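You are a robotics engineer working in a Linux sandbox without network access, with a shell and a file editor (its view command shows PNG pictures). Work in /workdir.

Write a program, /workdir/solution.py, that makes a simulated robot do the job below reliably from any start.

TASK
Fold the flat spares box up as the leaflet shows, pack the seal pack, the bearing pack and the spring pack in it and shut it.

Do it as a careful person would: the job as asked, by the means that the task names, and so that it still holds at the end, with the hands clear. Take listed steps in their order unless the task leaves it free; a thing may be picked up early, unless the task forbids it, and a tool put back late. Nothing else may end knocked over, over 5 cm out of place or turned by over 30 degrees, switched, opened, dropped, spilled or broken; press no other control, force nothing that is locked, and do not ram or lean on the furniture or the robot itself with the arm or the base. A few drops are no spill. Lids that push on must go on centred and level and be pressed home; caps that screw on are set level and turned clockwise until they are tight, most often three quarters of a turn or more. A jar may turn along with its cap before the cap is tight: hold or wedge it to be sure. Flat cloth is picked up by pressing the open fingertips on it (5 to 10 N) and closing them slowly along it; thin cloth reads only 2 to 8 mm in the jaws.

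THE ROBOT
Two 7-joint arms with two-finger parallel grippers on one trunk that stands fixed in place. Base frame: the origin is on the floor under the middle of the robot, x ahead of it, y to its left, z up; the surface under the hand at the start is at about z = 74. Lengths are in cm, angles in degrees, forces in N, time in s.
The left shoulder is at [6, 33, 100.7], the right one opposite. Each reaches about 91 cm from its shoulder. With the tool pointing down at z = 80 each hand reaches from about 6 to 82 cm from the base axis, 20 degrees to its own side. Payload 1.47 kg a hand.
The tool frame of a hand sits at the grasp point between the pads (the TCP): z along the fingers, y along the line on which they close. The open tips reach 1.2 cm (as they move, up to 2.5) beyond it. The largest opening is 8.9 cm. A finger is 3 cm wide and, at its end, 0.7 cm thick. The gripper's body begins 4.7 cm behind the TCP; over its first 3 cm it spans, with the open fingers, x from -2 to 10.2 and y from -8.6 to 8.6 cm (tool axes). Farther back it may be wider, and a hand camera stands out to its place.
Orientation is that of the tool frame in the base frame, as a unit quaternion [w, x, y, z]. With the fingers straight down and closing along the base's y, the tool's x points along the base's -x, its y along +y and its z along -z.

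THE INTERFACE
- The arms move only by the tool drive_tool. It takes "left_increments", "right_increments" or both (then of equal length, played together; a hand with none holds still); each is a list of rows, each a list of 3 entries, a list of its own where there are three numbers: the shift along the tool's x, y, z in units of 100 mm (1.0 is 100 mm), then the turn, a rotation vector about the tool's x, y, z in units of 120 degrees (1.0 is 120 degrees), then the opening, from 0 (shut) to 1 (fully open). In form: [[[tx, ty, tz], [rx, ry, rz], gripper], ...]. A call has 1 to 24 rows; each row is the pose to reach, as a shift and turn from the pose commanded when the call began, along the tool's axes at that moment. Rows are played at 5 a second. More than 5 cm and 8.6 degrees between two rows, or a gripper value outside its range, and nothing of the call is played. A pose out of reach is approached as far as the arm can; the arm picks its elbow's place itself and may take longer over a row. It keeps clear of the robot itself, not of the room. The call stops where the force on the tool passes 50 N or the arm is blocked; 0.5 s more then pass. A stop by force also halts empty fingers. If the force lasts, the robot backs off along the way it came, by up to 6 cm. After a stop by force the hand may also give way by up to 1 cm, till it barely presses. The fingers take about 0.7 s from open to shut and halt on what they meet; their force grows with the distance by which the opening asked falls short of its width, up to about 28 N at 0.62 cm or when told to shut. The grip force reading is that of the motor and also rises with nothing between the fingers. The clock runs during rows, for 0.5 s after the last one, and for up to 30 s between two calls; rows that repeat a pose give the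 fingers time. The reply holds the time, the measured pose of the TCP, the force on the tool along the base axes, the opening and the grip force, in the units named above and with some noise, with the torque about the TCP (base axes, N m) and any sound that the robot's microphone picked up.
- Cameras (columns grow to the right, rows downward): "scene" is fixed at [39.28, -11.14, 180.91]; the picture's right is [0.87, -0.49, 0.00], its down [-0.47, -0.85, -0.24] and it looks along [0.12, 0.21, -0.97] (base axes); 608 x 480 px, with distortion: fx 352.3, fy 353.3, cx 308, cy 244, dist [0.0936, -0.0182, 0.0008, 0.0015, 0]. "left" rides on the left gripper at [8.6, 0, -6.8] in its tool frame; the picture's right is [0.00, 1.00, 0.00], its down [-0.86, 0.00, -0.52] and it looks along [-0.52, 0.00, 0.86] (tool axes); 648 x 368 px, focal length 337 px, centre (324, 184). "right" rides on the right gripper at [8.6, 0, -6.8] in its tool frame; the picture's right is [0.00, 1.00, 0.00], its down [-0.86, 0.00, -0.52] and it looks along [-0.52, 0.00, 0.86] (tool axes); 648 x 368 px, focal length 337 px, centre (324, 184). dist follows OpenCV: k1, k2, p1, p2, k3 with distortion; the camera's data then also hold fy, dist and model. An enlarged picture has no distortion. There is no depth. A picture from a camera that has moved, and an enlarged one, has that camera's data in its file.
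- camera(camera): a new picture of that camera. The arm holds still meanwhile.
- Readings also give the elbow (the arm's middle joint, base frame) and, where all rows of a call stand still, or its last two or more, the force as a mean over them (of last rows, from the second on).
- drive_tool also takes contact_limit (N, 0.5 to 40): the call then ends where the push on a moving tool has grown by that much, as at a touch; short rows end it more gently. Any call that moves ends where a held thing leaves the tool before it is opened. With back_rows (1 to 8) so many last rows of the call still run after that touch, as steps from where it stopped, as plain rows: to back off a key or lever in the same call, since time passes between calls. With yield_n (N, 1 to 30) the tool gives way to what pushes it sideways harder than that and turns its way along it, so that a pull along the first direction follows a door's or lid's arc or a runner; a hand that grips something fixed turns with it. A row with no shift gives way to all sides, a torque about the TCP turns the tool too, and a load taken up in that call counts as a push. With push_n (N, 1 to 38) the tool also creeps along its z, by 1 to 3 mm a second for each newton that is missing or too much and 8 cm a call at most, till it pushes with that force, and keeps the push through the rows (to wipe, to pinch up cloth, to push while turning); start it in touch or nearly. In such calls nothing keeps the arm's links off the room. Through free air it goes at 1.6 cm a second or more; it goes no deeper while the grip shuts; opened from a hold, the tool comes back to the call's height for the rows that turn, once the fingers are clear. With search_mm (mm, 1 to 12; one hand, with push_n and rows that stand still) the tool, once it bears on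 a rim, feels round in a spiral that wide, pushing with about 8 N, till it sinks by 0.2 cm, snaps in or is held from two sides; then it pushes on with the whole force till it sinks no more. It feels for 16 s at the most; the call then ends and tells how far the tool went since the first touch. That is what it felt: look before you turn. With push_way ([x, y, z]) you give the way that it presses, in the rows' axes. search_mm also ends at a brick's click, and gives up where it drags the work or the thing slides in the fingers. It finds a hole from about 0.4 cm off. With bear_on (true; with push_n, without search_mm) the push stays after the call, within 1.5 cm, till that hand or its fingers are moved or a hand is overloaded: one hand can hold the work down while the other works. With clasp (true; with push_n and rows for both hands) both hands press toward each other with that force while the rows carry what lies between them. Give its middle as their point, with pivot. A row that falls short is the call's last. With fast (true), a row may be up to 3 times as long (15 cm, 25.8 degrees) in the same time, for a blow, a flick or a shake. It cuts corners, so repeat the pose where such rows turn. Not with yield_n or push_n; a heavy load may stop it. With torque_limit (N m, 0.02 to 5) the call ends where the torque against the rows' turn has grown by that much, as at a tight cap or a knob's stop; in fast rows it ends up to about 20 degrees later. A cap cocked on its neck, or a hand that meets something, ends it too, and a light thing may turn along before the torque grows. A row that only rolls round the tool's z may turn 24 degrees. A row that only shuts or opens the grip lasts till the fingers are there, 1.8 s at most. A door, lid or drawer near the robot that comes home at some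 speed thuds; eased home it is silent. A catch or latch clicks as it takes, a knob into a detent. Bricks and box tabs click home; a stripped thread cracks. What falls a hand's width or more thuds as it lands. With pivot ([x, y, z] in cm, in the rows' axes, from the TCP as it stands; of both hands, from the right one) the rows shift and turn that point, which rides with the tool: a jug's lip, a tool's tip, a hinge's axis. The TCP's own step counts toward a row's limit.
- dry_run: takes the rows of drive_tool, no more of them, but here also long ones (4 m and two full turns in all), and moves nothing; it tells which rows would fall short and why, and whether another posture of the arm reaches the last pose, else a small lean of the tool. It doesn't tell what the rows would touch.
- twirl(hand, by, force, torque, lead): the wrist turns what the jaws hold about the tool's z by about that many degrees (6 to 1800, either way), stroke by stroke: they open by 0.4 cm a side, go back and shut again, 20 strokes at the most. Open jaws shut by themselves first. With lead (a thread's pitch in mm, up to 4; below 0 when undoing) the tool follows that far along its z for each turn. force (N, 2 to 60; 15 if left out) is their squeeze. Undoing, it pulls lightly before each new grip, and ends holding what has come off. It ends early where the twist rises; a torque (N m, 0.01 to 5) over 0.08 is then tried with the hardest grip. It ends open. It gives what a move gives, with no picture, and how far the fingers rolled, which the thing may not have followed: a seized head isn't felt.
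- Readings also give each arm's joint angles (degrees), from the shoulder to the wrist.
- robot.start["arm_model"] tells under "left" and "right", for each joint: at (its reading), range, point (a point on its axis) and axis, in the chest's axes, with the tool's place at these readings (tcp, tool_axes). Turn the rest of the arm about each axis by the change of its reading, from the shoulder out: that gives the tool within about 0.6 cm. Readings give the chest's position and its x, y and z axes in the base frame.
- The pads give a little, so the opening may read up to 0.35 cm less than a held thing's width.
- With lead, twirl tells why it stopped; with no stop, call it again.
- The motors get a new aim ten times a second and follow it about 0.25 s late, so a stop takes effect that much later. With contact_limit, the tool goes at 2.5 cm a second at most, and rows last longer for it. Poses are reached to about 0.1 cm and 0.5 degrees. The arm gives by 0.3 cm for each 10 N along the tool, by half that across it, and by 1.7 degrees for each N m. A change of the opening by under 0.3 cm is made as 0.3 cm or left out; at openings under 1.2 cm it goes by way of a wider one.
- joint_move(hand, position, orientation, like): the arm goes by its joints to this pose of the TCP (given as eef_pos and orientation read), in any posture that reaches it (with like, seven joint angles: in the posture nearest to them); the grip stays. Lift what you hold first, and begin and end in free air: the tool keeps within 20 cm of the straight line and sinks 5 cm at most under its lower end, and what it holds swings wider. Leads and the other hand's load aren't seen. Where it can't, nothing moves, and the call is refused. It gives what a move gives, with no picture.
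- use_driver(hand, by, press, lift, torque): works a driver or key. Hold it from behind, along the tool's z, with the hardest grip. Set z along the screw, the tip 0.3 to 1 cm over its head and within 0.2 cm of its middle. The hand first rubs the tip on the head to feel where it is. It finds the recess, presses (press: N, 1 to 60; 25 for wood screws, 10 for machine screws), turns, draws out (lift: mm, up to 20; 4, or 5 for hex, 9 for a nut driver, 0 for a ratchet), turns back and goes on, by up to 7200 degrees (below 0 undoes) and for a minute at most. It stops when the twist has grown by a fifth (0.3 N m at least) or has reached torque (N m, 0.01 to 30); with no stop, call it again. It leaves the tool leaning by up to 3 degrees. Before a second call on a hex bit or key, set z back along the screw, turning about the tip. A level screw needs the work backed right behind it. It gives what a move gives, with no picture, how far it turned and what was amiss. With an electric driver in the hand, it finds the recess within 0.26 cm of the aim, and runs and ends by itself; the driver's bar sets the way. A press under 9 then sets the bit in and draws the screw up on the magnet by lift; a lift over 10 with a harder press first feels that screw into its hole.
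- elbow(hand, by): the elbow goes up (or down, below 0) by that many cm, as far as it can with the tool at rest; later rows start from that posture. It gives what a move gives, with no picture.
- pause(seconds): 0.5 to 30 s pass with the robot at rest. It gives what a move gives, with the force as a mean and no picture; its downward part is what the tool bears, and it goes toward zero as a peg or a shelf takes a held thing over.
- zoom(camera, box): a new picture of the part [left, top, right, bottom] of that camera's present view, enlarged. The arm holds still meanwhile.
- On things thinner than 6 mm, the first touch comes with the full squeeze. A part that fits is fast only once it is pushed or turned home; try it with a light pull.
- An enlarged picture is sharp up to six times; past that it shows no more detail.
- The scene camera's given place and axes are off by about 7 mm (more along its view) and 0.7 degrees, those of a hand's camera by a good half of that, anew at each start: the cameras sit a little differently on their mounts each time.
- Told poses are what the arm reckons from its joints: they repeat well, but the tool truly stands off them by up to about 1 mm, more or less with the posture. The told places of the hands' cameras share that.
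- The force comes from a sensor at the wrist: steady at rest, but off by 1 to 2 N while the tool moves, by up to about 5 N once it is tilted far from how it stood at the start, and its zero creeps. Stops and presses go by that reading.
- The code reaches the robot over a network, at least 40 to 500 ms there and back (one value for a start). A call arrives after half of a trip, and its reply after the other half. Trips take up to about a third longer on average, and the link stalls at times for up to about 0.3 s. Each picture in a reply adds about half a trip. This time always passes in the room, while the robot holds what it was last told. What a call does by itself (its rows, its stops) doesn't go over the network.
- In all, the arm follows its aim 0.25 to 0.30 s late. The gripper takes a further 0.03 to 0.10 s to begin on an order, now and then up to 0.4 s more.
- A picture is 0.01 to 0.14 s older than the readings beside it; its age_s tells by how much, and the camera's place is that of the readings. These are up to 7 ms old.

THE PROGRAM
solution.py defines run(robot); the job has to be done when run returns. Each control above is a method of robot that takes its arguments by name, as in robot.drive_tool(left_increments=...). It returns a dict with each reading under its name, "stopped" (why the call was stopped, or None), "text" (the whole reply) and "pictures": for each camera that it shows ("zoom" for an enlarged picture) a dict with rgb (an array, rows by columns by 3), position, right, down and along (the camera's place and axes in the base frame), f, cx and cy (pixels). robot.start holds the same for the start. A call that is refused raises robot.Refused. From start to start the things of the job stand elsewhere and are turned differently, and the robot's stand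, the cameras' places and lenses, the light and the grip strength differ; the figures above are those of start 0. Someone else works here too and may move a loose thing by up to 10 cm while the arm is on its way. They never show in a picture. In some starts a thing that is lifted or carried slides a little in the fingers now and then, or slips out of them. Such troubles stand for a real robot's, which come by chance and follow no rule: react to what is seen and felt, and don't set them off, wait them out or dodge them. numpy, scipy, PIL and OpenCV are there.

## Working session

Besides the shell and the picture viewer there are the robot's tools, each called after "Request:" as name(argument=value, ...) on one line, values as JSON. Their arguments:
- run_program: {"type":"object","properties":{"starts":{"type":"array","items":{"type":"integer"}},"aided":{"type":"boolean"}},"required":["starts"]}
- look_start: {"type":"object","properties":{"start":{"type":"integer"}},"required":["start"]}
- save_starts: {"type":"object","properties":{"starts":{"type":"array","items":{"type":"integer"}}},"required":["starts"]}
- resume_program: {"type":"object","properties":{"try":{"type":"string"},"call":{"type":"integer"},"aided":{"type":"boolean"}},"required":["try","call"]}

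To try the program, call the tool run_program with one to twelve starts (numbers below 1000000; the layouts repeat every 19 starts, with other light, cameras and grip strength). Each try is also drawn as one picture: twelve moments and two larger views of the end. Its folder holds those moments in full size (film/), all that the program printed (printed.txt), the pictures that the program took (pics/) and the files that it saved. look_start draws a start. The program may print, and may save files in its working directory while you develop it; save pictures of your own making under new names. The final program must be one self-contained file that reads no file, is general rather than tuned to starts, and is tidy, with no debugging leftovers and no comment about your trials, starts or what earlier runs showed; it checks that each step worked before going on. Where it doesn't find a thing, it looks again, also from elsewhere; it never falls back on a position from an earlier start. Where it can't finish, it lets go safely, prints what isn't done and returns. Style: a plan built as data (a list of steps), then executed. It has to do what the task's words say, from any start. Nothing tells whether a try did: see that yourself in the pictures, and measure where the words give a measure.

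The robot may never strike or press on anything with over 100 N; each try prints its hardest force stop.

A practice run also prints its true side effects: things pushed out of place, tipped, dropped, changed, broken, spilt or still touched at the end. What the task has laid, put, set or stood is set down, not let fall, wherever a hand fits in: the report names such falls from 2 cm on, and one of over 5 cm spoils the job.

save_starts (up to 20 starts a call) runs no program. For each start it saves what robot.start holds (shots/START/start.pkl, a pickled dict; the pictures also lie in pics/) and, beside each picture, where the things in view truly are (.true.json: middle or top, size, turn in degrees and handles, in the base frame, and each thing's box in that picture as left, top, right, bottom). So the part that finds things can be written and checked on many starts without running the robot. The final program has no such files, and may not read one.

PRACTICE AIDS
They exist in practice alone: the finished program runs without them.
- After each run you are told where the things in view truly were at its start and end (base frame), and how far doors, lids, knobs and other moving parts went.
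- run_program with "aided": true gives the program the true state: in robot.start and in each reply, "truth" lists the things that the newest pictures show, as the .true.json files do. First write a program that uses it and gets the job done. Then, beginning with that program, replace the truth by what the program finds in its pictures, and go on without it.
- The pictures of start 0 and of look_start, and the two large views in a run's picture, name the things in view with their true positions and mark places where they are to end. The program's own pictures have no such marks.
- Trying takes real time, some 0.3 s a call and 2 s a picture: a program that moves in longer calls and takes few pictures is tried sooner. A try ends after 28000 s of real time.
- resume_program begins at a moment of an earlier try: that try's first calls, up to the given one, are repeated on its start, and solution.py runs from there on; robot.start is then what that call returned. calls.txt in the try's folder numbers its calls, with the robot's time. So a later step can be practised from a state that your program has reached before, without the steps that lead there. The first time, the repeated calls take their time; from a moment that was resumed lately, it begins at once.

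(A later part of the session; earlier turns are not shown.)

```bash
cd /workdir && cat src/b_model.py src/c_eyes.py
```

```text
# ---------------------------------------------------------------- the box

CARD = 0.28
Panel = namedtuple('Panel', 'parent hinge outward outline')


def box_panels():
    """Each panel of the flat box: what it hangs on, a point of its crease, the way it lies from there, its outline."""
    def both(half):
        return half + [(-x, y) for x, y in half[::-1]]

    panels = {
        'base': Panel(None, (0, 0), (0, 1), both([(10.15, -6.43), (10.15, 6.4)])),
        'front wall': Panel('base', (0, -6.43), (0, -1), both([(10.25, -11.22), (10.25, -6.43)])),
        'wall top': Panel('front wall', (0, -11.22), (0, -1), both([(9.9, -11.86), (9.9, -11.22)])),
        'inner wall': Panel('wall top', (0, -11.86), (0, -1),
                            both([(3.4, -16.38), (3.5, -16.7), (6.5, -16.7), (6.6, -16.38), (9.68, -16.38),
                                  (9.86, -11.86)])),
        'back wall': Panel('base', (0, 6.4), (0, 1), both([(10.2, 6.4), (10.2, 11.2)])),
        'lid': Panel('back wall', (0, 11.2), (0, 1), both([(9.78, 11.2), (9.78, 23.01)])),
        'flap': Panel('lid', (0, 23.01), (0, 1), both([(9.15, 23.01), (8.1, 26.9)])),
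    }
    wing = [(9.7, 11.75), (10.5, 12.0), (11.38, 12.68), (12.64, 14.17), (13.6, 16.2), (13.6, 20.8), (9.7, 22.3)]
    side = [(10.15, -6.06), (14.9, -6.06), (14.9, 6.06), (10.15, 6.06)]
    for hand, s in SIDE.items():
        panels[f'{hand} side'] = Panel('base', (s * 10.15, 0), (s, 0), [(s * x, y) for x, y in side])
        panels[f'{hand} wing'] = Panel('lid', (s * 9.7, 17), (s, 0), [(s * x, y) for x, y in wing])
        for end, t, tip in (('front', -1, 12.0), ('back', 1, 11.67)):
            ear = [(10.45, 6.06), (14.71, 6.06), (14.71, tip - 1.95), (13.68, tip), (10.45, tip)]
            panels[f'{hand} {end} ear'] = Panel(f'{hand} side', (s * 12, t * 6.06), (0, t),
                                                [(s * x, t * y) for x, y in ear])
    return panels


class Solid:
    """A thing made of hinged slabs, with sample points along their rims."""

    def __init__(self, panels, thickness):
        self.panels, self.thickness = panels, thickness
        self.hinges = [name for name, panel in panels.items() if panel.parent]
        self.corners, self.rims = {}, {}
        for name, panel in panels.items():
            outline = np.array(panel.outline, float)
            low, high = (np.c_[outline, np.full(len(outline), z)] for z in (0, thickness))
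            self.corners[name] = np.vstack([low, high])
            edges = [edge for face in (low, high) for edge in zip(face, np.roll(face, -1, 0))] + list(zip(low, high))
            rim = []
            for a, b in edges:
                n = int(np.linalg.norm(b - a) / 0.6)
                rim += [np.r_[a + (b - a) * (k + 0.5) / n, unit(b - a)] for k in range(n)]
            self.rims[name] = np.array(rim)
        self.owner = np.concatenate([[name] * len(rim) for name, rim in self.rims.items()])
        self.swings = {hinge: np.array([hinge in self.chain(name) for name in self.owner]) for hinge in self.hinges}

    def chain(self, name):
        return [name] + self.chain(self.panels[name].parent) if name else []

    def placed(self, frame, angles):
        """For each panel its turn and shift into the base frame, and a point and the axis of its crease."""
        out = {None: (frame.R, frame.origin)}
        for name, panel in self.panels.items():
            R, t = out[panel.parent][:2]
            point, axis = np.array([*panel.hinge, CARD / 2]), np.array([panel.outward[1], -panel.outward[0], 0.0])
            T = cv2.Rodrigues(axis * math.radians(angles.get(name, 0.0)))[0]
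            out[name] = (R @ T, t + R @ (point - T @ point), t + R @ point, R @ axis)
        del out[None]
        return out

    def slabs(self, placed):
        return [self.corners[name] @ R.T + t for name, (R, t, _, _) in placed.items()]

    def rim(self, placed):
        points = np.vstack([self.rims[name][:, :3] @ R.T + t for name, (R, t, _, _) in placed.items()])
        tangents = np.vstack([self.rims[name][:, 3:] @ R.T for name, (R, _, _, _) in placed.items()])
        return points, tangents


BOX = Solid(box_panels(), CARD)
Pack = namedtuple('Pack', 'width length colour slot')
PACK_HEIGHT = 1.8
PACKS = {'seal pack': Pack(4.6, 7.0, 'green', 5.7),
         'bearing pack': Pack(4.8, 4.8, 'blue', 0.3),
         'spring pack': Pack(4.0, 7.5, 'yellow', -5.9)}


def pack_solid(pack):
    x, y = pack.width / 2, pack.length / 2
    return Solid({'pack': Panel(None, (0, 0), (0, 1), [(-x, -y), (x, -y), (x, y), (-x, y)])}, PACK_HEIGHT)


PACK_SOLIDS = {name: pack_solid(pack) for name, pack in PACKS.items()}


# ---------------------------------------------------------------- seeing

TINTS = {'card': (30, 12, 0.34), 'yellow': (53, 12, 0.5), 'green': (153, 30, 0.25), 'blue': (220, 25, 0.4)}
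MAP_CORNER, MAP_CELL, MAP_SHAPE = np.array([15.0, -75.0]), 0.5, (180, 300)
Fit = namedtuple('Fit', 'frame angles share count shares')


def hand_blocks(pose):
    """The corners of blocks that enclose a gripper, its camera and its wrist."""
    half = pose.gap / 2
    spans = [((-2.3, 4.1), (-5.3, 5.3), (7.0, 30)), ((-5.6, 0), (-2.1, 2.1), (10.4, 15.3)),
             ((3, 12), (-2.2, 2.2), (9.0, 14))]
    for s in (1, -1):
        spans += [((-1.7, 1.7), (s * (half - 0.2), s * (half + 1.5)), (-0.2, 5.5)),
                  ((-1.7, 1.7), (s * half, s * min(half + 5.3, 8.9)), (4.3, 9))]
    blocks = [np.array([(x, y, tip_reach(pose.gap) - up) for x in xs for y in ys for up in ups])
              for xs, ys, ups in spans]
    return [block @ pose.R.T + pose.p for block in blocks]


class View:
    """One picture of a hand camera."""

    def __init__(self, picture, hand, hands, eyes):
        self.hand, self.eyes = hand, eyes
        self.position = np.array(picture['position'], float)
        self.axes = np.array([picture['right'], picture['down'], picture['along']], float)
        self.f, self.centre = picture['f'], np.array([picture['cx'], picture['cy']]) - 0.5
        rgb = np.asarray(picture['rgb'], np.float32) / 255
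        self.shape = rgb.shape[:2]
        own = hand_blocks(hands[hand])
        self.clear = 1.0 - self.draw(own[3:] + hand_blocks(hands[OTHER[hand]])).astype(np.float32)
        if hand not in eyes.white:
            high, low = rgb.max(2), rgb.min(2)
            grey = rgb[(high > 0.25) & (high < 0.96) & (high - low < 0.25 * high)]
            eyes.white[hand] = np.median(grey / grey.mean(1, keepdims=True), 0) if len(grey) else np.float32(1)
        self.hsv = cv2.cvtColor(cv2.GaussianBlur(rgb / eyes.white[hand], (0, 0), 0.7), cv2.COLOR_RGB2HSV)
        self.light = np.log(self.hsv[..., 2] + 0.05)
        self.tints = {}

    def tint(self, colour):
        """How much each pixel has this colour, from 0 to 1."""
        if colour not in self.tints:
            middle, width, full = TINTS[colour]
            hue, saturation, value = self.hsv.transpose(2, 0, 1)
            near = np.clip((width - np.abs(wrap(hue - middle))) / 4, 0, 1)
            self.tints[colour] = near * np.clip(saturation * value / (value + 0.04) / full, 0, 1)
        return self.tints[colour]

    def camera(self):
        """The camera's place and axes, with the error of its mount taken out."""
        mount = self.eyes.mount[self.hand]
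        axes = cv2.Rodrigues(mount[3:])[0] @ self.axes
        return self.position - mount[:3] @ axes, axes

    def to_camera(self, points):
        position, axes = self.camera()
        return (points - position) @ axes.T

    def project(self, points):
        p = self.to_camera(points)
        return self.centre + self.f * p[..., :2] / np.maximum(p[..., 2:], 0.5)

    def draw(self, blocks, scale=1.0):
        """The silhouette of convex blocks."""
        mask = np.zeros([round(n * scale) for n in self.shape], np.uint8)
        for block in blocks:
            if self.to_camera(block)[:, 2].max() > 1:
                pixels = np.clip((self.project(block) + 0.5) * scale - 0.5, -20000, 20000)
                cv2.fillConvexPoly(mask, cv2.convexHull(np.int32(pixels * 8)), 1, shift=3)
        return mask

    def at(self, image, pixels):
        pixels = np.float32(pixels)
        return cv2.remap(image, pixels[..., 0], pixels[..., 1], cv2.INTER_LINEAR)

    def from_above(self, image, level):
        """An image laid onto the map of a level plane, and where the plane is seen."""
        cells = np.stack(np.indices(MAP_SHAPE), -1) * MAP_CELL + MAP_CORNER
        pixels = self.project(np.dstack([cells, np.full(MAP_SHAPE, level)]))
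        return self.at(image, pixels), self.at(self.clear, pixels) > 0.99

    def edges(self, solid, placed, colour, reach):
        """Where the outline of a colour lies near the silhouette of a solid.

        Gives the rim samples on the silhouette, their outward normals in the picture and how many pixels
        outward the edge was found (nan where there is none).
        """
        points, tangents = solid.rim(placed)
        pixels = self.project(points)
        along = self.project(points + 0.05 * tangents) - pixels
        normals = along[:, ::-1] * [1, -1] / (np.linalg.norm(along, axis=1, keepdims=True) + 1e-9)
        mask = self.draw(solid.slabs(placed), 2)
        inside = self.at(mask, 2 * (pixels[:, None] + normals[:, None] * np.c_[[-4, -1, 1, 4]]) + 0.5) > 0
        flip = inside[:, 2] & ~inside[:, :2].any(1)
        keep = np.flatnonzero(flip | (inside[:, 1] & ~inside[:, 2:].any(1)))
        normals[flip] *= -1
        if not len(keep):
            return keep, normals[keep], np.zeros(0)
        offsets = np.arange(-reach - 2.0, reach + 2.1, 0.5)
        lines = pixels[keep, None] + normals[keep, None] * offsets[:, None]
        clear, tint = self.at(self.clear, lines), self.at(self.tint(colour), lines)
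        fall = np.clip(tint[:, :-1] - tint[:, 1:], 0, None) * (np.minimum(clear[:, :-1], clear[:, 1:]) > 0.99)
        middles = offsets[1:] - 0.25
        strength = ndimage.uniform_filter1d(fall, 7, axis=1) * 7
        where = ndimage.uniform_filter1d(fall * middles, 7, axis=1) * 7 / (strength + 1e-6)
        best = np.argmax(strength * (1 - 0.5 * np.abs(middles) / (reach + 2)), 1)
        rows = np.arange(len(keep))
        found = np.where(strength[rows, best] > 0.4, where[rows, best], np.nan)
        shown = clear[:, np.abs(offsets) <= 3].min(1) > 0.99
        return keep[shown], normals[keep[shown]], found[shown]


class Eyes:
    """Finds things by fitting their silhouettes to pictures of the hand cameras."""

    def __init__(self, rig, table):
        self.rig, self.table = rig, table
        self.mount = {h: np.zeros(6) for h in HANDS}
        self.white = {}

    def view(self, hand):
        picture = self.rig.call('camera', camera=hand)['pictures'][hand]
        return View(picture, hand, {h: self.rig.measured(h) for h in HANDS}, self)

    def search(self, views, solid, colour, guess, angles, yaws, allowed=None):
        """The frame, at one of these yaws, in which a solid best covers the pixels of its colour."""
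        level = guess.origin[2] + solid.thickness / 2
        maps = []
        for view in views:
            tint, seen = view.from_above(view.tint(colour), level)
            maps.append(np.float32((2 * tint - 1) * seen))
        half = int(np.abs(np.vstack(list(solid.corners.values()))[:, :2]).max() * 1.3 / MAP_CELL) + 8
        maps = [np.pad(m, half) for m in maps]
        best = -np.inf, guess
        for yaw in yaws:
            slabs = solid.slabs(solid.placed(Frame(*guess.origin, yaw), angles))
            score = np.zeros(MAP_SHAPE, np.float32)
            for view, colours in zip(views, maps):
                eye = view.camera()[0]
                shape = np.zeros((2 * half + 1,) * 2, np.uint8)
                for slab in slabs:
                    cast = eye + (slab - eye) * (eye[2] - level) / np.maximum(eye[2] - slab[:, 2:], 3)
                    cells = (cast - guess.origin)[:, 1::-1] / MAP_CELL + half
                    cv2.fillConvexPoly(shape, cv2.convexHull(np.int32(cells * 8)), 1, shift=3)
                template = 2 * np.float32(shape) - cv2.dilate(shape, np.ones((7, 7), np.uint8))
                score += cv2.matchTemplate(colours, template, cv2.TM_CCORR)
            if allowed is not None:
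                score[~allowed] = -np.inf
            cell = np.unravel_index(np.argmax(score), MAP_SHAPE)
            if score[cell] > best[0]:
                best = score[cell], Frame(*(MAP_CORNER + np.array(cell) * MAP_CELL), guess.origin[2], yaw)
        return best[1]

    @staticmethod
    def overlap(views, solid, colour, frame, angles):
        slabs = solid.slabs(solid.placed(frame, angles))
        total = 0.0
        for view in views:
            mask = view.draw(slabs, 0.5)
            total += float((((2 * view.tint(colour) - 1) * view.clear)[::2, ::2] * mask).sum())
        return total

    def fit(self, views, solid, colour, frame, angles, loose, calibrate=False):
        """Refine a frame and the angles of the creases in `loose`, which tells how far each may be off."""
        angles, hinges = dict(angles), list(loose)
        n = 3 + len(hinges)
        spread = np.r_[5, 5, 0.3, np.radians([loose[name] for name in hinges])]
        moved = np.zeros(n)
        if calibrate:
            spread = np.r_[spread, np.tile([0.4] * 3 + [0.008] * 3, 2)]
            moved = np.r_[moved, self.mount['left'], self.mount['right']]
        for reach in (24, 16, 10, 7, 5, 4, 4):
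            placed = solid.placed(frame, angles)
            points = solid.rim(placed)[0]
            H, b, owners, misses = np.diag(spread ** -2.0), -moved / spread ** 2, [], []
            for view in views:
                keep, normals, found = view.edges(solid, placed, colour, reach)
                P, p = points[keep], view.to_camera(points[keep])
                slope = view.f / p[:, 2:] * np.c_[normals, -(normals * p[:, :2]).sum(1) / p[:, 2]]
                pull = slope @ view.camera()[1]
                J = np.zeros((len(keep), len(spread)))
                J[:, :2], J[:, 2] = pull[:, :2], np.cross(P - frame.origin, pull)[:, 2]
                for k, name in enumerate(hinges):
                    _, _, pivot, axis = placed[name]
                    J[:, 3 + k] = np.cross(P - pivot, pull) @ axis * solid.swings[name][keep]
                if calibrate:
                    k = n + 6 * HANDS.index(view.hand)
                    J[:, k:k + 6] = np.c_[slope, np.cross(p, slope)]
                miss = np.nan_to_num(found, nan=99)
                weight = np.clip(1 - (miss / (0.8 * reach)) ** 2, 0, 1) ** 2 / (0.5 * reach) ** 2
                H, b = H + J.T @ (J * weight[:, None]), b + J.T @ (weight * miss)
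                owners += list(solid.owner[keep])
                misses += list(np.abs(miss) * np.maximum(p[:, 2], 25) / view.f)
            step = np.linalg.solve(H, b)
            moved = moved + step
            frame = Frame(*(frame.origin + [step[0], step[1], 0]), frame.yaw + math.degrees(step[2]))
            for k, name in enumerate(hinges):
                angles[name] = angles.get(name, 0.0) + math.degrees(step[3 + k])
            if calibrate:
                self.mount = {'left': moved[n:n + 6], 'right': moved[n + 6:]}
        owners, hits = np.array(owners), np.array(misses) < (0.2 if self.mount['left'].any() else 0.5)
        shares = {name: hits[owners == name].mean() for name in solid.panels if (owners == name).sum() > 5}
        return Fit(frame, angles, hits.mean() if len(hits) else 0.0, int(hits.sum()), shares)

    def table_sides(self, views, things):
        """The near, right and left edges of the table: the first long lines from its middle outward."""
        sides = []
        for axis, first, way, span in ((0, 62, -1, (-42, 42)), (1, -25, -1, (48, 85)), (1, 25, 1, (48, 85))):
            across, along = first + way * np.arange(0, 45, 0.2), np.arange(*span, 0.5)
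            grid = np.stack(np.meshgrid(across, along, indexing='ij'), -1)[..., ::1 - 2 * axis]
            points = np.dstack([grid, np.full(grid.shape[:2], self.table)])
            lines, counts = np.zeros(len(across)), np.zeros(len(across))
            for view in views:
                pixels = view.project(points)
                free = view.clear * (1 - cv2.dilate(view.draw(things), np.ones((13, 13), np.uint8)))
                seen = ndimage.minimum_filter1d(view.at(free, pixels), 9, axis=0) > 0.99
                light = ndimage.uniform_filter1d(view.at(view.light, pixels), 5, axis=1)
                contrast = ndimage.maximum_filter1d(light, 5, axis=0) - ndimage.minimum_filter1d(light, 5, axis=0)
                lines += (ndimage.maximum_filter1d(contrast > 0.07, 3, axis=0) & seen).sum(1)
                counts += seen.sum(1)
            unseen = np.maximum.accumulate(counts[::-1])[::-1] < 15
            edge = (lines > 0.6 * np.maximum(counts, 25)) | unseen
            sides.append(across[np.argmax(edge)] + 0.5 * way if edge.any() else across[-1])
        return sides

    def bare_table(self, views, sides):
        """The cells of the map that show nothing but the grey table top."""
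        x, y = np.indices(MAP_SHAPE) * MAP_CELL + MAP_CORNER[:, None, None]
        within = (x > sides[0]) & (y > sides[1]) & (y < sides[2])
        bare = np.zeros(MAP_SHAPE, bool)
        for view in views:
            light, seen = view.from_above(view.light, self.table)
            grey = seen & within & (view.from_above(view.hsv[..., 1].copy(), self.table)[0] < 0.14)
            if grey.any():
                usual = np.median(light[grey])
                bare |= grey & (light < usual + 0.22) & (light > usual - 0.5)
        return ndimage.binary_closing(bare, iterations=1)
```

```bash
cd /workdir && cat src/d_job.py
```

```text
# ---------------------------------------------------------------- the job

MIDDLE = np.array([0, 4.0, 0])
MAP_X, MAP_Y = np.indices(MAP_SHAPE) * MAP_CELL + MAP_CORNER[:, None, None]


def footprint(slabs):
    """The cells of the map that lie under convex blocks."""
    mask = np.zeros(MAP_SHAPE, np.uint8)
    for slab in slabs:
        cells = (slab[:, :2] - MAP_CORNER)[:, ::-1] / MAP_CELL
        cv2.fillConvexPoly(mask, cv2.convexHull(np.int32(cells * 8)), 1, shift=3)
    return mask > 0


def room(free):
    """For each cell of the map, how far it is from the nearest cell that is not free."""
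    return ndimage.distance_transform_edt(free) * MAP_CELL


def cell(point):
    return tuple(np.clip(np.round((point[:2] - MAP_CORNER) / MAP_CELL), 0, np.array(MAP_SHAPE) - 1).astype(int))


def lid_axes(wall, lid):
    """The lid's crease in the box frame, the way along the lid and the way into it, for these crease angles."""
    a = wall + lid
    return (np.array([0, 6.4 + 4.8 * cosd(wall), CARD / 2 + 4.8 * sind(wall)]),
            np.array([0, cosd(a), sind(a)]), np.array([0, -sind(a), cosd(a)]))


class Job:
    """What is known of the table, the box and the packs, and the moves that work on them."""

    def __init__(self, robot):
        self.rig = Rig(robot)
        self.eyes = Eyes(self.rig, TABLE)
        self.box, self.angles, self.loose = None, {}, {}
        self.packs, self.packed = {}, set()
        self.sides = self.bare = self.station = None
        self.holder = None

    # ------------------------------------------------------------ looking

    @property
    def table(self):
        return Frame(0, 0, self.eyes.table, 0)

    def box_slabs(self, frame=None):
        return BOX.slabs(BOX.placed(frame or self.box, self.angles))

    def pack_slabs(self, name):
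        return PACK_SOLIDS[name].slabs(PACK_SOLIDS[name].placed(self.packs[name], {}))

    def on_table(self, margin=0.0):
        near, right, left = self.sides
        return (MAP_X > near + margin) & (MAP_Y > right + margin) & (MAP_Y < left - margin)

    def overview(self, ahead=56):
        """Pictures of the whole table from high up on both sides."""
        self.let_go()
        views = []
        for y, outward in ((34, 0), (42, 22)):
            self.rig.go({h: [self.table.tip([ahead, s * y, 34], s * EY, lean(outward, s * EY), MAX_GAP)]
                         for h, s in SIDE.items()}, settle=1)
            views += [self.eyes.view(h) for h in HANDS]
        return views

    def fit_box(self, views, frame, folded=()):
        """Fit the box near a frame; the creases in `folded` may stand at any angle."""
        angles = dict(self.angles)
        for name in folded:
            angles[name] = max(np.arange(0.0, 125, 5), key=lambda a: (
                self.eyes.overlap(views, BOX, 'card', frame, {**angles, name: a}) - 0.5 * abs(a - self.angles[name])))
        return self.eyes.fit(views, BOX, 'card', frame, angles, self.loose)

    def find_box(self, views, folded=()):
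        """Take the box's place and angles from these pictures, if they show it; it may have been moved."""
        fits = [self.fit_box(views, self.box, folded)] if self.box else []
        if not fits or fits[0].share < 0.7:
            guess = self.box or Frame(55, 0, self.eyes.table, 0)
            frame = self.eyes.search(views, BOX, 'card', guess, self.angles, guess.yaw + np.arange(0, 360, 6))
            fits.append(self.fit_box(views, frame, folded))
        fit = max(fits, key=lambda f: f.count)
        if fit.share < 0.45 or fit.count < 60:
            return False
        self.box, self.angles = fit.frame, fit.angles
        return True

    def look(self, **expected):
        """Find the box from where the hands are, else from above. Name the creases just folded with their angles."""
        expected = {name.replace('_', ' '): angle for name, angle in expected.items()}
        self.angles.update(expected)
        self.loose.update(dict.fromkeys(expected, 6.0))
        if self.find_box([self.eyes.view(h) for h in HANDS], expected):
            return
        held = self.holder
        if not self.find_box(self.overview(), list(self.loose)):
            raise Trouble('the box is not to be seen')
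        self.watch(*HANDS)
        if held:
            raise Trouble('the box had to be let go to be seen')

    def find_pack(self, name, views):
        """Take a pack's place from these pictures, if they show it."""
        solid, colour = PACK_SOLIDS[name], PACKS[name].colour
        guess = self.packs.get(name) or Frame(55, 0, 0, 0)
        frame = self.eyes.search(views, solid, colour, Frame(*guess.origin[:2], self.eyes.table, 0), {},
                                 range(0, 180, 15), self.on_table())
        if footprint(self.box_slabs())[cell(frame.origin)]:
            frame.origin[2] += CARD
        fit = self.eyes.fit(views, solid, colour, frame, {}, {})
        if fit.share < 0.45 or fit.count < 15:
            return False
        self.packs[name] = fit.frame
        return True

    def find_packs(self, names):
        """Look over the whole table for packs, again from elsewhere for those that are missed."""
        for ahead in (56, 44, 66):
            views = self.overview(ahead)
            names = [name for name in names if not self.find_pack(name, views)]
            if not names:
                return views
        raise Trouble(f'the {names[0]} is not to be seen')

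    # ------------------------------------------------------------ small moves

    def raised(self, hand, height):
        """The hand's pose, lifted straight up till its fingertips are that high over the table."""
        return self.rig.cmd[hand].moved(EZ * max(0, self.eyes.table + height - self.rig.tip(hand)[2]))

    def watch(self, *hands):
        """Lift these hands to where their cameras see the whole box."""
        height = 29 if self.angles.get('back wall', 0) > 15 else 22
        self.rig.go({h: [self.raised(h, 9), self.box.tip([SIDE[h] * 14, 5, height], SIDE[h] * EX)] for h in hands},
                    settle=1)

    def release(self):
        """Take the hand that pins the box off it."""
        if self.holder:
            hand, self.holder = self.holder[0], None
            self.rig.sync(hand)
            self.rig.move(hand, self.raised(hand, 9))
            self.rig.sync(hand)
            self.watch(hand)

    def let_go(self):
        """Open the fingers a little and draw both hands back along them and up, clear of everything."""
        self.holder = None
        for hand in sorted(HANDS, key=lambda h: -self.rig.tip(h)[2]):
            self.rig.sync(hand)
            pose = self.rig.cmd[hand]
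            if self.rig.tip(hand)[2] < self.eyes.table + 20:
                if self.rig.gap(hand) > 0.15:
                    pose = pose.opened(min(self.rig.gap(hand) + 1.2, MAX_GAP))
                    self.rig.move(hand, pose, settle=2)
                self.rig.move(hand, pose.moved(EZ * 4 - pose.R[:, 2] * 3), step=2)
                self.rig.move(hand, self.raised(hand, 22))
                self.rig.sync(hand)

    def land(self, hand, pose):
        """Lower a fingertip till it touches near a pose; gives how far over that pose it touched."""
        self.rig.move(hand, pose.moved(EZ * 0.6), settle=3)
        self.rig.tare(hand)
        for rise in np.arange(0.15, -1.5, -0.15):
            self.rig.move(hand, pose.moved(EZ * rise), settle=2)
            push = self.rig.force(hand)[2]
            if push > 1.5:
                return rise + push / 30
        raise Trouble('the finger found no table under it')

    def hold(self, hand, X, Y, bearing=0, tilt=15):
        """Pin the base of the box to the table with one shut hand."""
        if self.holder == (hand, X, Y):
            return
        self.release()
        out = np.array([SIDE[hand] * cosd(bearing), sind(bearing), 0])

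        def tip(height):
            return self.box.tip([X, Y, height], out, lean(tilt, -out), at=(1.5, 0, 0))

        self.rig.move(hand, tip(12), tip(6.5), settle=2)
        self.rig.tare(hand)
        self.rig.move(hand, tip(0.7), contact_limit=6)
        self.rig.press(hand, [self.rig.cmd[hand]] * 6, 28, way=-EZ, bear_on=True)
        self.holder = hand, X, Y
        self.look()
        if np.linalg.norm(self.box.local(self.rig.tip(hand, (1.5, 0, 0))) - [X, Y, CARD]) > 1.5:
            raise Trouble('the box was not where the hand came down')

    # ------------------------------------------------------------ packs

    def grasps(self, name):
        """The ways to take a pack across its width, best first, as hand and tool orientation."""
        frame, pack = self.packs[name], PACKS[name]
        others = [slab for other in self.packs if other != name for slab in self.pack_slabs(other)]
        walls = [slab for slab in self.box_slabs() if np.ptp(slab[:, 2]) > 1 and slab[:, 2].min() < frame.origin[2] + 2]
        space = room(~footprint(others + walls))
        options = []
        for hand, arm in self.rig.arm.items():
            out = unit((frame.origin - arm.points[1]) * [1, 1, 0])
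            for a in range(90, 450, 90 if pack.width == pack.length else 180):
                x = heading(frame.yaw + a)
                fingers = [frame.origin + np.cross(EZ, x) * s * (pack.width / 2 + 1) + x * t
                           for s in (1, -1) for t in (1, -1)]
                tight = max(0, 1.2 - min(space[cell(p)] for p in fingers))
                for tilt, toward in ((0, out), (8, out), (15, x * (x @ out)), (28, x * (x @ out))):
                    R = aim(lean(tilt, toward + 1e-6), x)
                    spare = min(arm.spare_reach(Pose(frame.origin + EZ * z, R, 0)) for z in (3, 12))
                    if spare > 0:
                        options.append((tilt + 20 * tight - 3 * x @ out - min(spare, 25) / 2, hand, R))
        if not options:
            raise Trouble(f'the {name} is out of reach')
        return [option[1:] for option in sorted(options, key=lambda option: option[0])]

    @staticmethod
    def grip_pose(frame, R, height, gap):
        """The pose with the lowest corner of the fingertips that high over the foot of a pack in this frame."""
        low = 1.5 * abs(R[2, 0]) + 3 * abs(R[2, 1])
        return Pose(frame.origin + EZ * (0.35 + low + height) - R[:, 2] * 2.45, R, gap)

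    def pick(self, name):
        """Take a pack and lift it a little. Gives the hand and its orientation in the frame of the pack."""
        width = PACKS[name].width
        for _ in range(4):
            hand, R = self.grasps(name)[0]
            aimed = self.packs[name]
            inside = footprint(self.box_slabs())[cell(aimed.origin)]
            gap = width + (1.2 if inside else 2.6)
            self.stand_aside(OTHER[hand])
            self.rig.move(hand, self.raised(hand, 22), self.grip_pose(aimed, R, 14, gap),
                          self.grip_pose(aimed, R, 8, gap), settle=2)
            if not self.find_pack(name, [self.eyes.view(hand)]):
                self.find_packs([name])
            elif np.linalg.norm(self.packs[name].origin - aimed.origin) < 1.5:
                break
        else:
            raise Trouble(f'the {name} does not stay in one place')
        frame = self.packs[name]
        R = turn(EZ, wrap(4 * (frame.yaw - aimed.yaw)) / 4) @ R
        self.rig.move(hand, self.grip_pose(frame, R, 5.5 if inside else 2.5, gap), settle=1)
        self.rig.move(hand, self.grip_pose(frame, R, 0, gap), contact_limit=6)
        self.rig.move(hand, self.grip_pose(frame, R, 0, width - 0.3), settle=2)
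        if self.rig.gap(hand) < width - 0.45 or self.rig.gap(hand) > width + 0.5 or not self.gripping(hand):
            raise Trouble(f'the fingers missed the {name}')
        yaw = math.degrees(math.atan2(R[1, 1], R[0, 1]))
        return hand, turn(EZ, -yaw) @ R

    def gripping(self, hand):
        return self.rig.last[hand + '_grasp_force'] > 3

    def stand_aside(self, hand):
        s = SIDE[hand]
        aside = self.table.tip([48, s * 36, 28], s * EY)
        if self.rig.cmd[hand].distance(aside)[0] > 15:
            self.rig.move(hand, self.raised(hand, 22), aside)

    def carry(self, name, hand, hold, route):
        """Carry a held pack along (frame, height) stops, set it down at the last frame and let go of it."""
        width = PACKS[name].width
        poses = [self.grip_pose(frame, frame.R @ hold, height, width - 0.3) for frame, height in route]
        end = route[-1][0]
        self.rig.move(hand, *poses, step=3, settle=1, carrying=True)
        if not self.gripping(hand):
            raise Trouble(f'the {name} slipped out')
        down = self.grip_pose(end, end.R @ hold, 0, width - 0.3)
        try:
            self.rig.move(hand, down, step=1, carrying=True, contact_limit=5)
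        except Trouble:
            if self.rig.cmd[hand].p[2] - down.p[2] > 1.2:
                raise
        self.packs[name] = end
        down = self.rig.cmd[hand].opened(width + 0.8)
        self.rig.move(hand, down, settle=2)
        self.rig.move(hand, down.moved(EZ * 9), settle=1)

    def held_frame(self, name, hand):
        """The frame of a pack that was just taken, turned as the fingers close."""
        y = self.rig.cmd[hand].R[:, 1]
        return Frame(*self.packs[name].origin, math.degrees(math.atan2(y[1], y[0])))

    def height_over(self, name, start, end):
        """How high a pack has to be carried between two places to pass over all that lies between."""
        height = 1.0
        for slab in self.box_slabs() + [s for other in self.packs if other != name for s in self.pack_slabs(other)]:
            space = room(~footprint([slab]))
            if min(space[cell(start + (end - start) * t)] for t in np.linspace(0, 1, 30)) < 5:
                height = max(height, slab[:, 2].max() - self.eyes.table + 0.7)
        return height

    # ------------------------------------------------------------ making room

    def survey(self):
        """Find the box, the table's edges and the packs, and choose where to fold."""
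        for hand, s in SIDE.items():
            self.rig.hop(hand, self.table.tip([52, s * 34, 34], s * EY, gap=MAX_GAP))
        views = self.overview()
        if not self.find_box(views):
            views += self.overview(44) + self.overview(66)
            if not self.find_box(views):
                return False
        self.sides = self.eyes.table_sides(views, self.box_slabs())
        self.bare = self.eyes.bare_table(views, self.sides)
        missed = [name for name in PACKS if not self.find_pack(name, views)]
        if missed:
            self.find_packs(missed)
        covered = self.box_slabs() + [slab for name in PACKS for slab in self.pack_slabs(name)]
        self.bare |= (room(~footprint(covered)) < 2.5) & self.on_table()
        self.station = Frame(max(52.0, self.sides[0] + 8), -9, self.eyes.table, 90)
        return True

    def route(self):
        """The frames that the flat box is dragged through: over to the station, round, and into place."""
        if abs(wrap(self.station.yaw - self.box.yaw)) < 15:
            return [self.station]
        centre = self.station.point(MIDDLE)
        centre[0] = max(centre[0], self.sides[0] + 10)
        return [Frame(*(centre - turn(EZ, yaw) @ MIDDLE), yaw) for yaw in (self.box.yaw, 90)] + [self.station]

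    def work_area(self):
        """The cells that the box sweeps on its route and that the fingers need around it."""
        slabs, frames = [], [self.box] + self.route()
        for a, b in zip(frames, frames[1:]):
            for t in np.linspace(0, 1, 25):
                yaw = a.yaw + t * wrap(b.yaw - a.yaw)
                middle = a.point(MIDDLE) * (1 - t) + b.point(MIDDLE) * t
                slabs += self.box_slabs(Frame(*(middle - turn(EZ, yaw) @ MIDDLE), yaw))
        slabs.append(self.station.point([(x, y, 0) for x in (-19, 19) for y in (-12, 12)]))
        return footprint(slabs)

    def in_the_way(self, name, area):
        upright = abs(self.grasps(name)[0][1][2, 2]) > 0.999
        return room(~area)[footprint(self.pack_slabs(name))].min() < 1.5 or not upright

    def parking(self, name, hand, hold, area):
        """The nearest free place and turn for a pack outside the work area."""
        start, pack = self.held_frame(name, hand), PACKS[name]
        others = footprint([slab for other in self.packs if other != name for slab in self.pack_slabs(other)])
        radius = math.hypot(pack.width, pack.length) / 2
        space = np.minimum.reduce([room(~area) - 1.5, room(self.bare) - 0.5, room(~others) - 2]) - radius
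        shoulder = self.rig.arm[hand].points[1]
        span = np.hypot(MAP_X - shoulder[0], MAP_Y - shoulder[1])
        cost = np.hypot(MAP_X - start.origin[0], MAP_Y - start.origin[1]) + 25 * np.clip(1 - space, 0, None)
        cost[(span > 66) | (span < 30) | (space < -1.5)] = np.inf
        best = np.unravel_index(np.argmin(cost), MAP_SHAPE)
        if not np.isfinite(cost[best]):
            return None
        return Frame(MAP_X[best], MAP_Y[best], self.eyes.table, start.yaw)

    def clear_packs(self):
        """Set aside the packs that lie where the box is to be turned and folded, or too far off."""
        area = self.work_area()
        for name in sorted(PACKS, key=lambda n: -abs(self.packs[n].origin[1] - self.station.origin[1])):
            if self.in_the_way(name, area):
                hand, hold = self.pick(name)
                start, end = self.held_frame(name, hand), self.parking(name, hand, hold, area)
                if end is None:
                    raise Trouble(f'there is no room for the {name}')
                height = self.height_over(name, start.origin, end.origin)
                self.carry(name, hand, hold, [(start, height), (end, height)])
        self.find_box(self.find_packs(list(PACKS)))
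        area = self.work_area()
        return not any(room(~area)[footprint(self.pack_slabs(name))].min() < 0.5 for name in PACKS)

    def drag(self, goal):
        """One stroke toward a frame, with a fingertip of each hand pressed on the box."""
        middle = self.box.point(MIDDLE)
        shift = (goal.point(MIDDLE) - middle) * 1.05
        spin = float(np.clip(wrap(goal.yaw - self.box.yaw) * 1.35, -50, 50))
        flat = [slab for slab in self.box_slabs() if np.ptp(slab[:, 2]) < 1]
        inland = room(ndimage.binary_closing(footprint(flat))) > 1.8
        arms = {}
        for hand, s in SIDE.items():
            way = heading(90 * s - spin / 2)
            spots = [way * r for r in np.arange(5, 17, 0.5) if inland[cell(middle + way * r)]]
            if not spots:
                raise Trouble('the box offers no place to drag it by')
            arms[hand] = spots[-1]

        def tip(hand, t, height):
            point = middle + shift * t + turn(EZ, spin * t) @ arms[hand]
            return self.table.tip([*point[:2], height], heading(60 * SIDE[hand] + spin * (t - 0.5)))

        self.rig.go({h: [tip(h, 0, 10), tip(h, 0, 2.5)] for h in HANDS}, settle=1)
        self.rig.go({h: [tip(h, 0, 0.55)] for h in HANDS}, contact_limit=8)
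        self.rig.go({h: [self.rig.cmd[h]] * 3 for h in HANDS}, push_n=4)
        heights = {h: self.rig.tip(h)[2] - self.eyes.table for h in HANDS}
        for hand in HANDS:
            self.rig.sync(hand)
        self.rig.go({h: [tip(h, t, heights[h]) for t in np.linspace(0, 1, 15)[1:]] for h in HANDS}, push_n=4)
        for hand in HANDS:
            self.rig.sync(hand)
        self.rig.go({h: [self.raised(h, 5)] for h in HANDS})
        for hand in HANDS:
            self.rig.sync(hand)
        yaw = self.box.yaw + spin / 1.35
        self.box = Frame(*(middle + shift / 1.05 - turn(EZ, yaw) @ MIDDLE), yaw)
        middle = self.box.point(MIDDLE)
        self.rig.go({h: [self.table.tip([middle[0], middle[1] + s * 16, 27], s * EY)] for h, s in SIDE.items()},
                    settle=1)
        self.look()

    def bring_box(self):
        """Drag the flat box to the station, its lid toward the robot."""
        def off(goal):
            return np.linalg.norm(goal.point(MIDDLE) - self.box.point(MIDDLE)), abs(wrap(goal.yaw - self.box.yaw))

        for _ in range(16):
            route = self.route()
            if len(route) == 1 and off(route[0])[0] < 0.9 and off(route[0])[1] < 2.5:
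                return True
            self.drag(route[0] if len(route) == 1 or off(route[0])[0] > 5 else route[1])
        return False

    def calibrate(self):
        """Learn how the hand cameras sit on their mounts from pictures of the flat box from all round."""
        views, middle = [], self.box.point(MIDDLE)
        for bearing, height in ((45, 22), (135, 30), (90, 14), (90, 24)):
            self.rig.go({h: [self.table.tip(middle * [1, 1, 0] + heading(s * bearing) * [5, 15, 0] + EZ * height,
                                            heading(s * bearing))] for h, s in SIDE.items()}, settle=2)
            views += [self.eyes.view(h) for h in HANDS]
            if not self.find_box(views[-2:]):
                return False
        for _ in range(2):
            fit = self.eyes.fit(views, BOX, 'card', self.box, {}, {}, calibrate=True)
            self.box = fit.frame
        if fit.share < 0.75:
            self.eyes.mount = {h: np.zeros(6) for h in HANDS}
        self.watch(*HANDS)
        return fit.share >= 0.75
```

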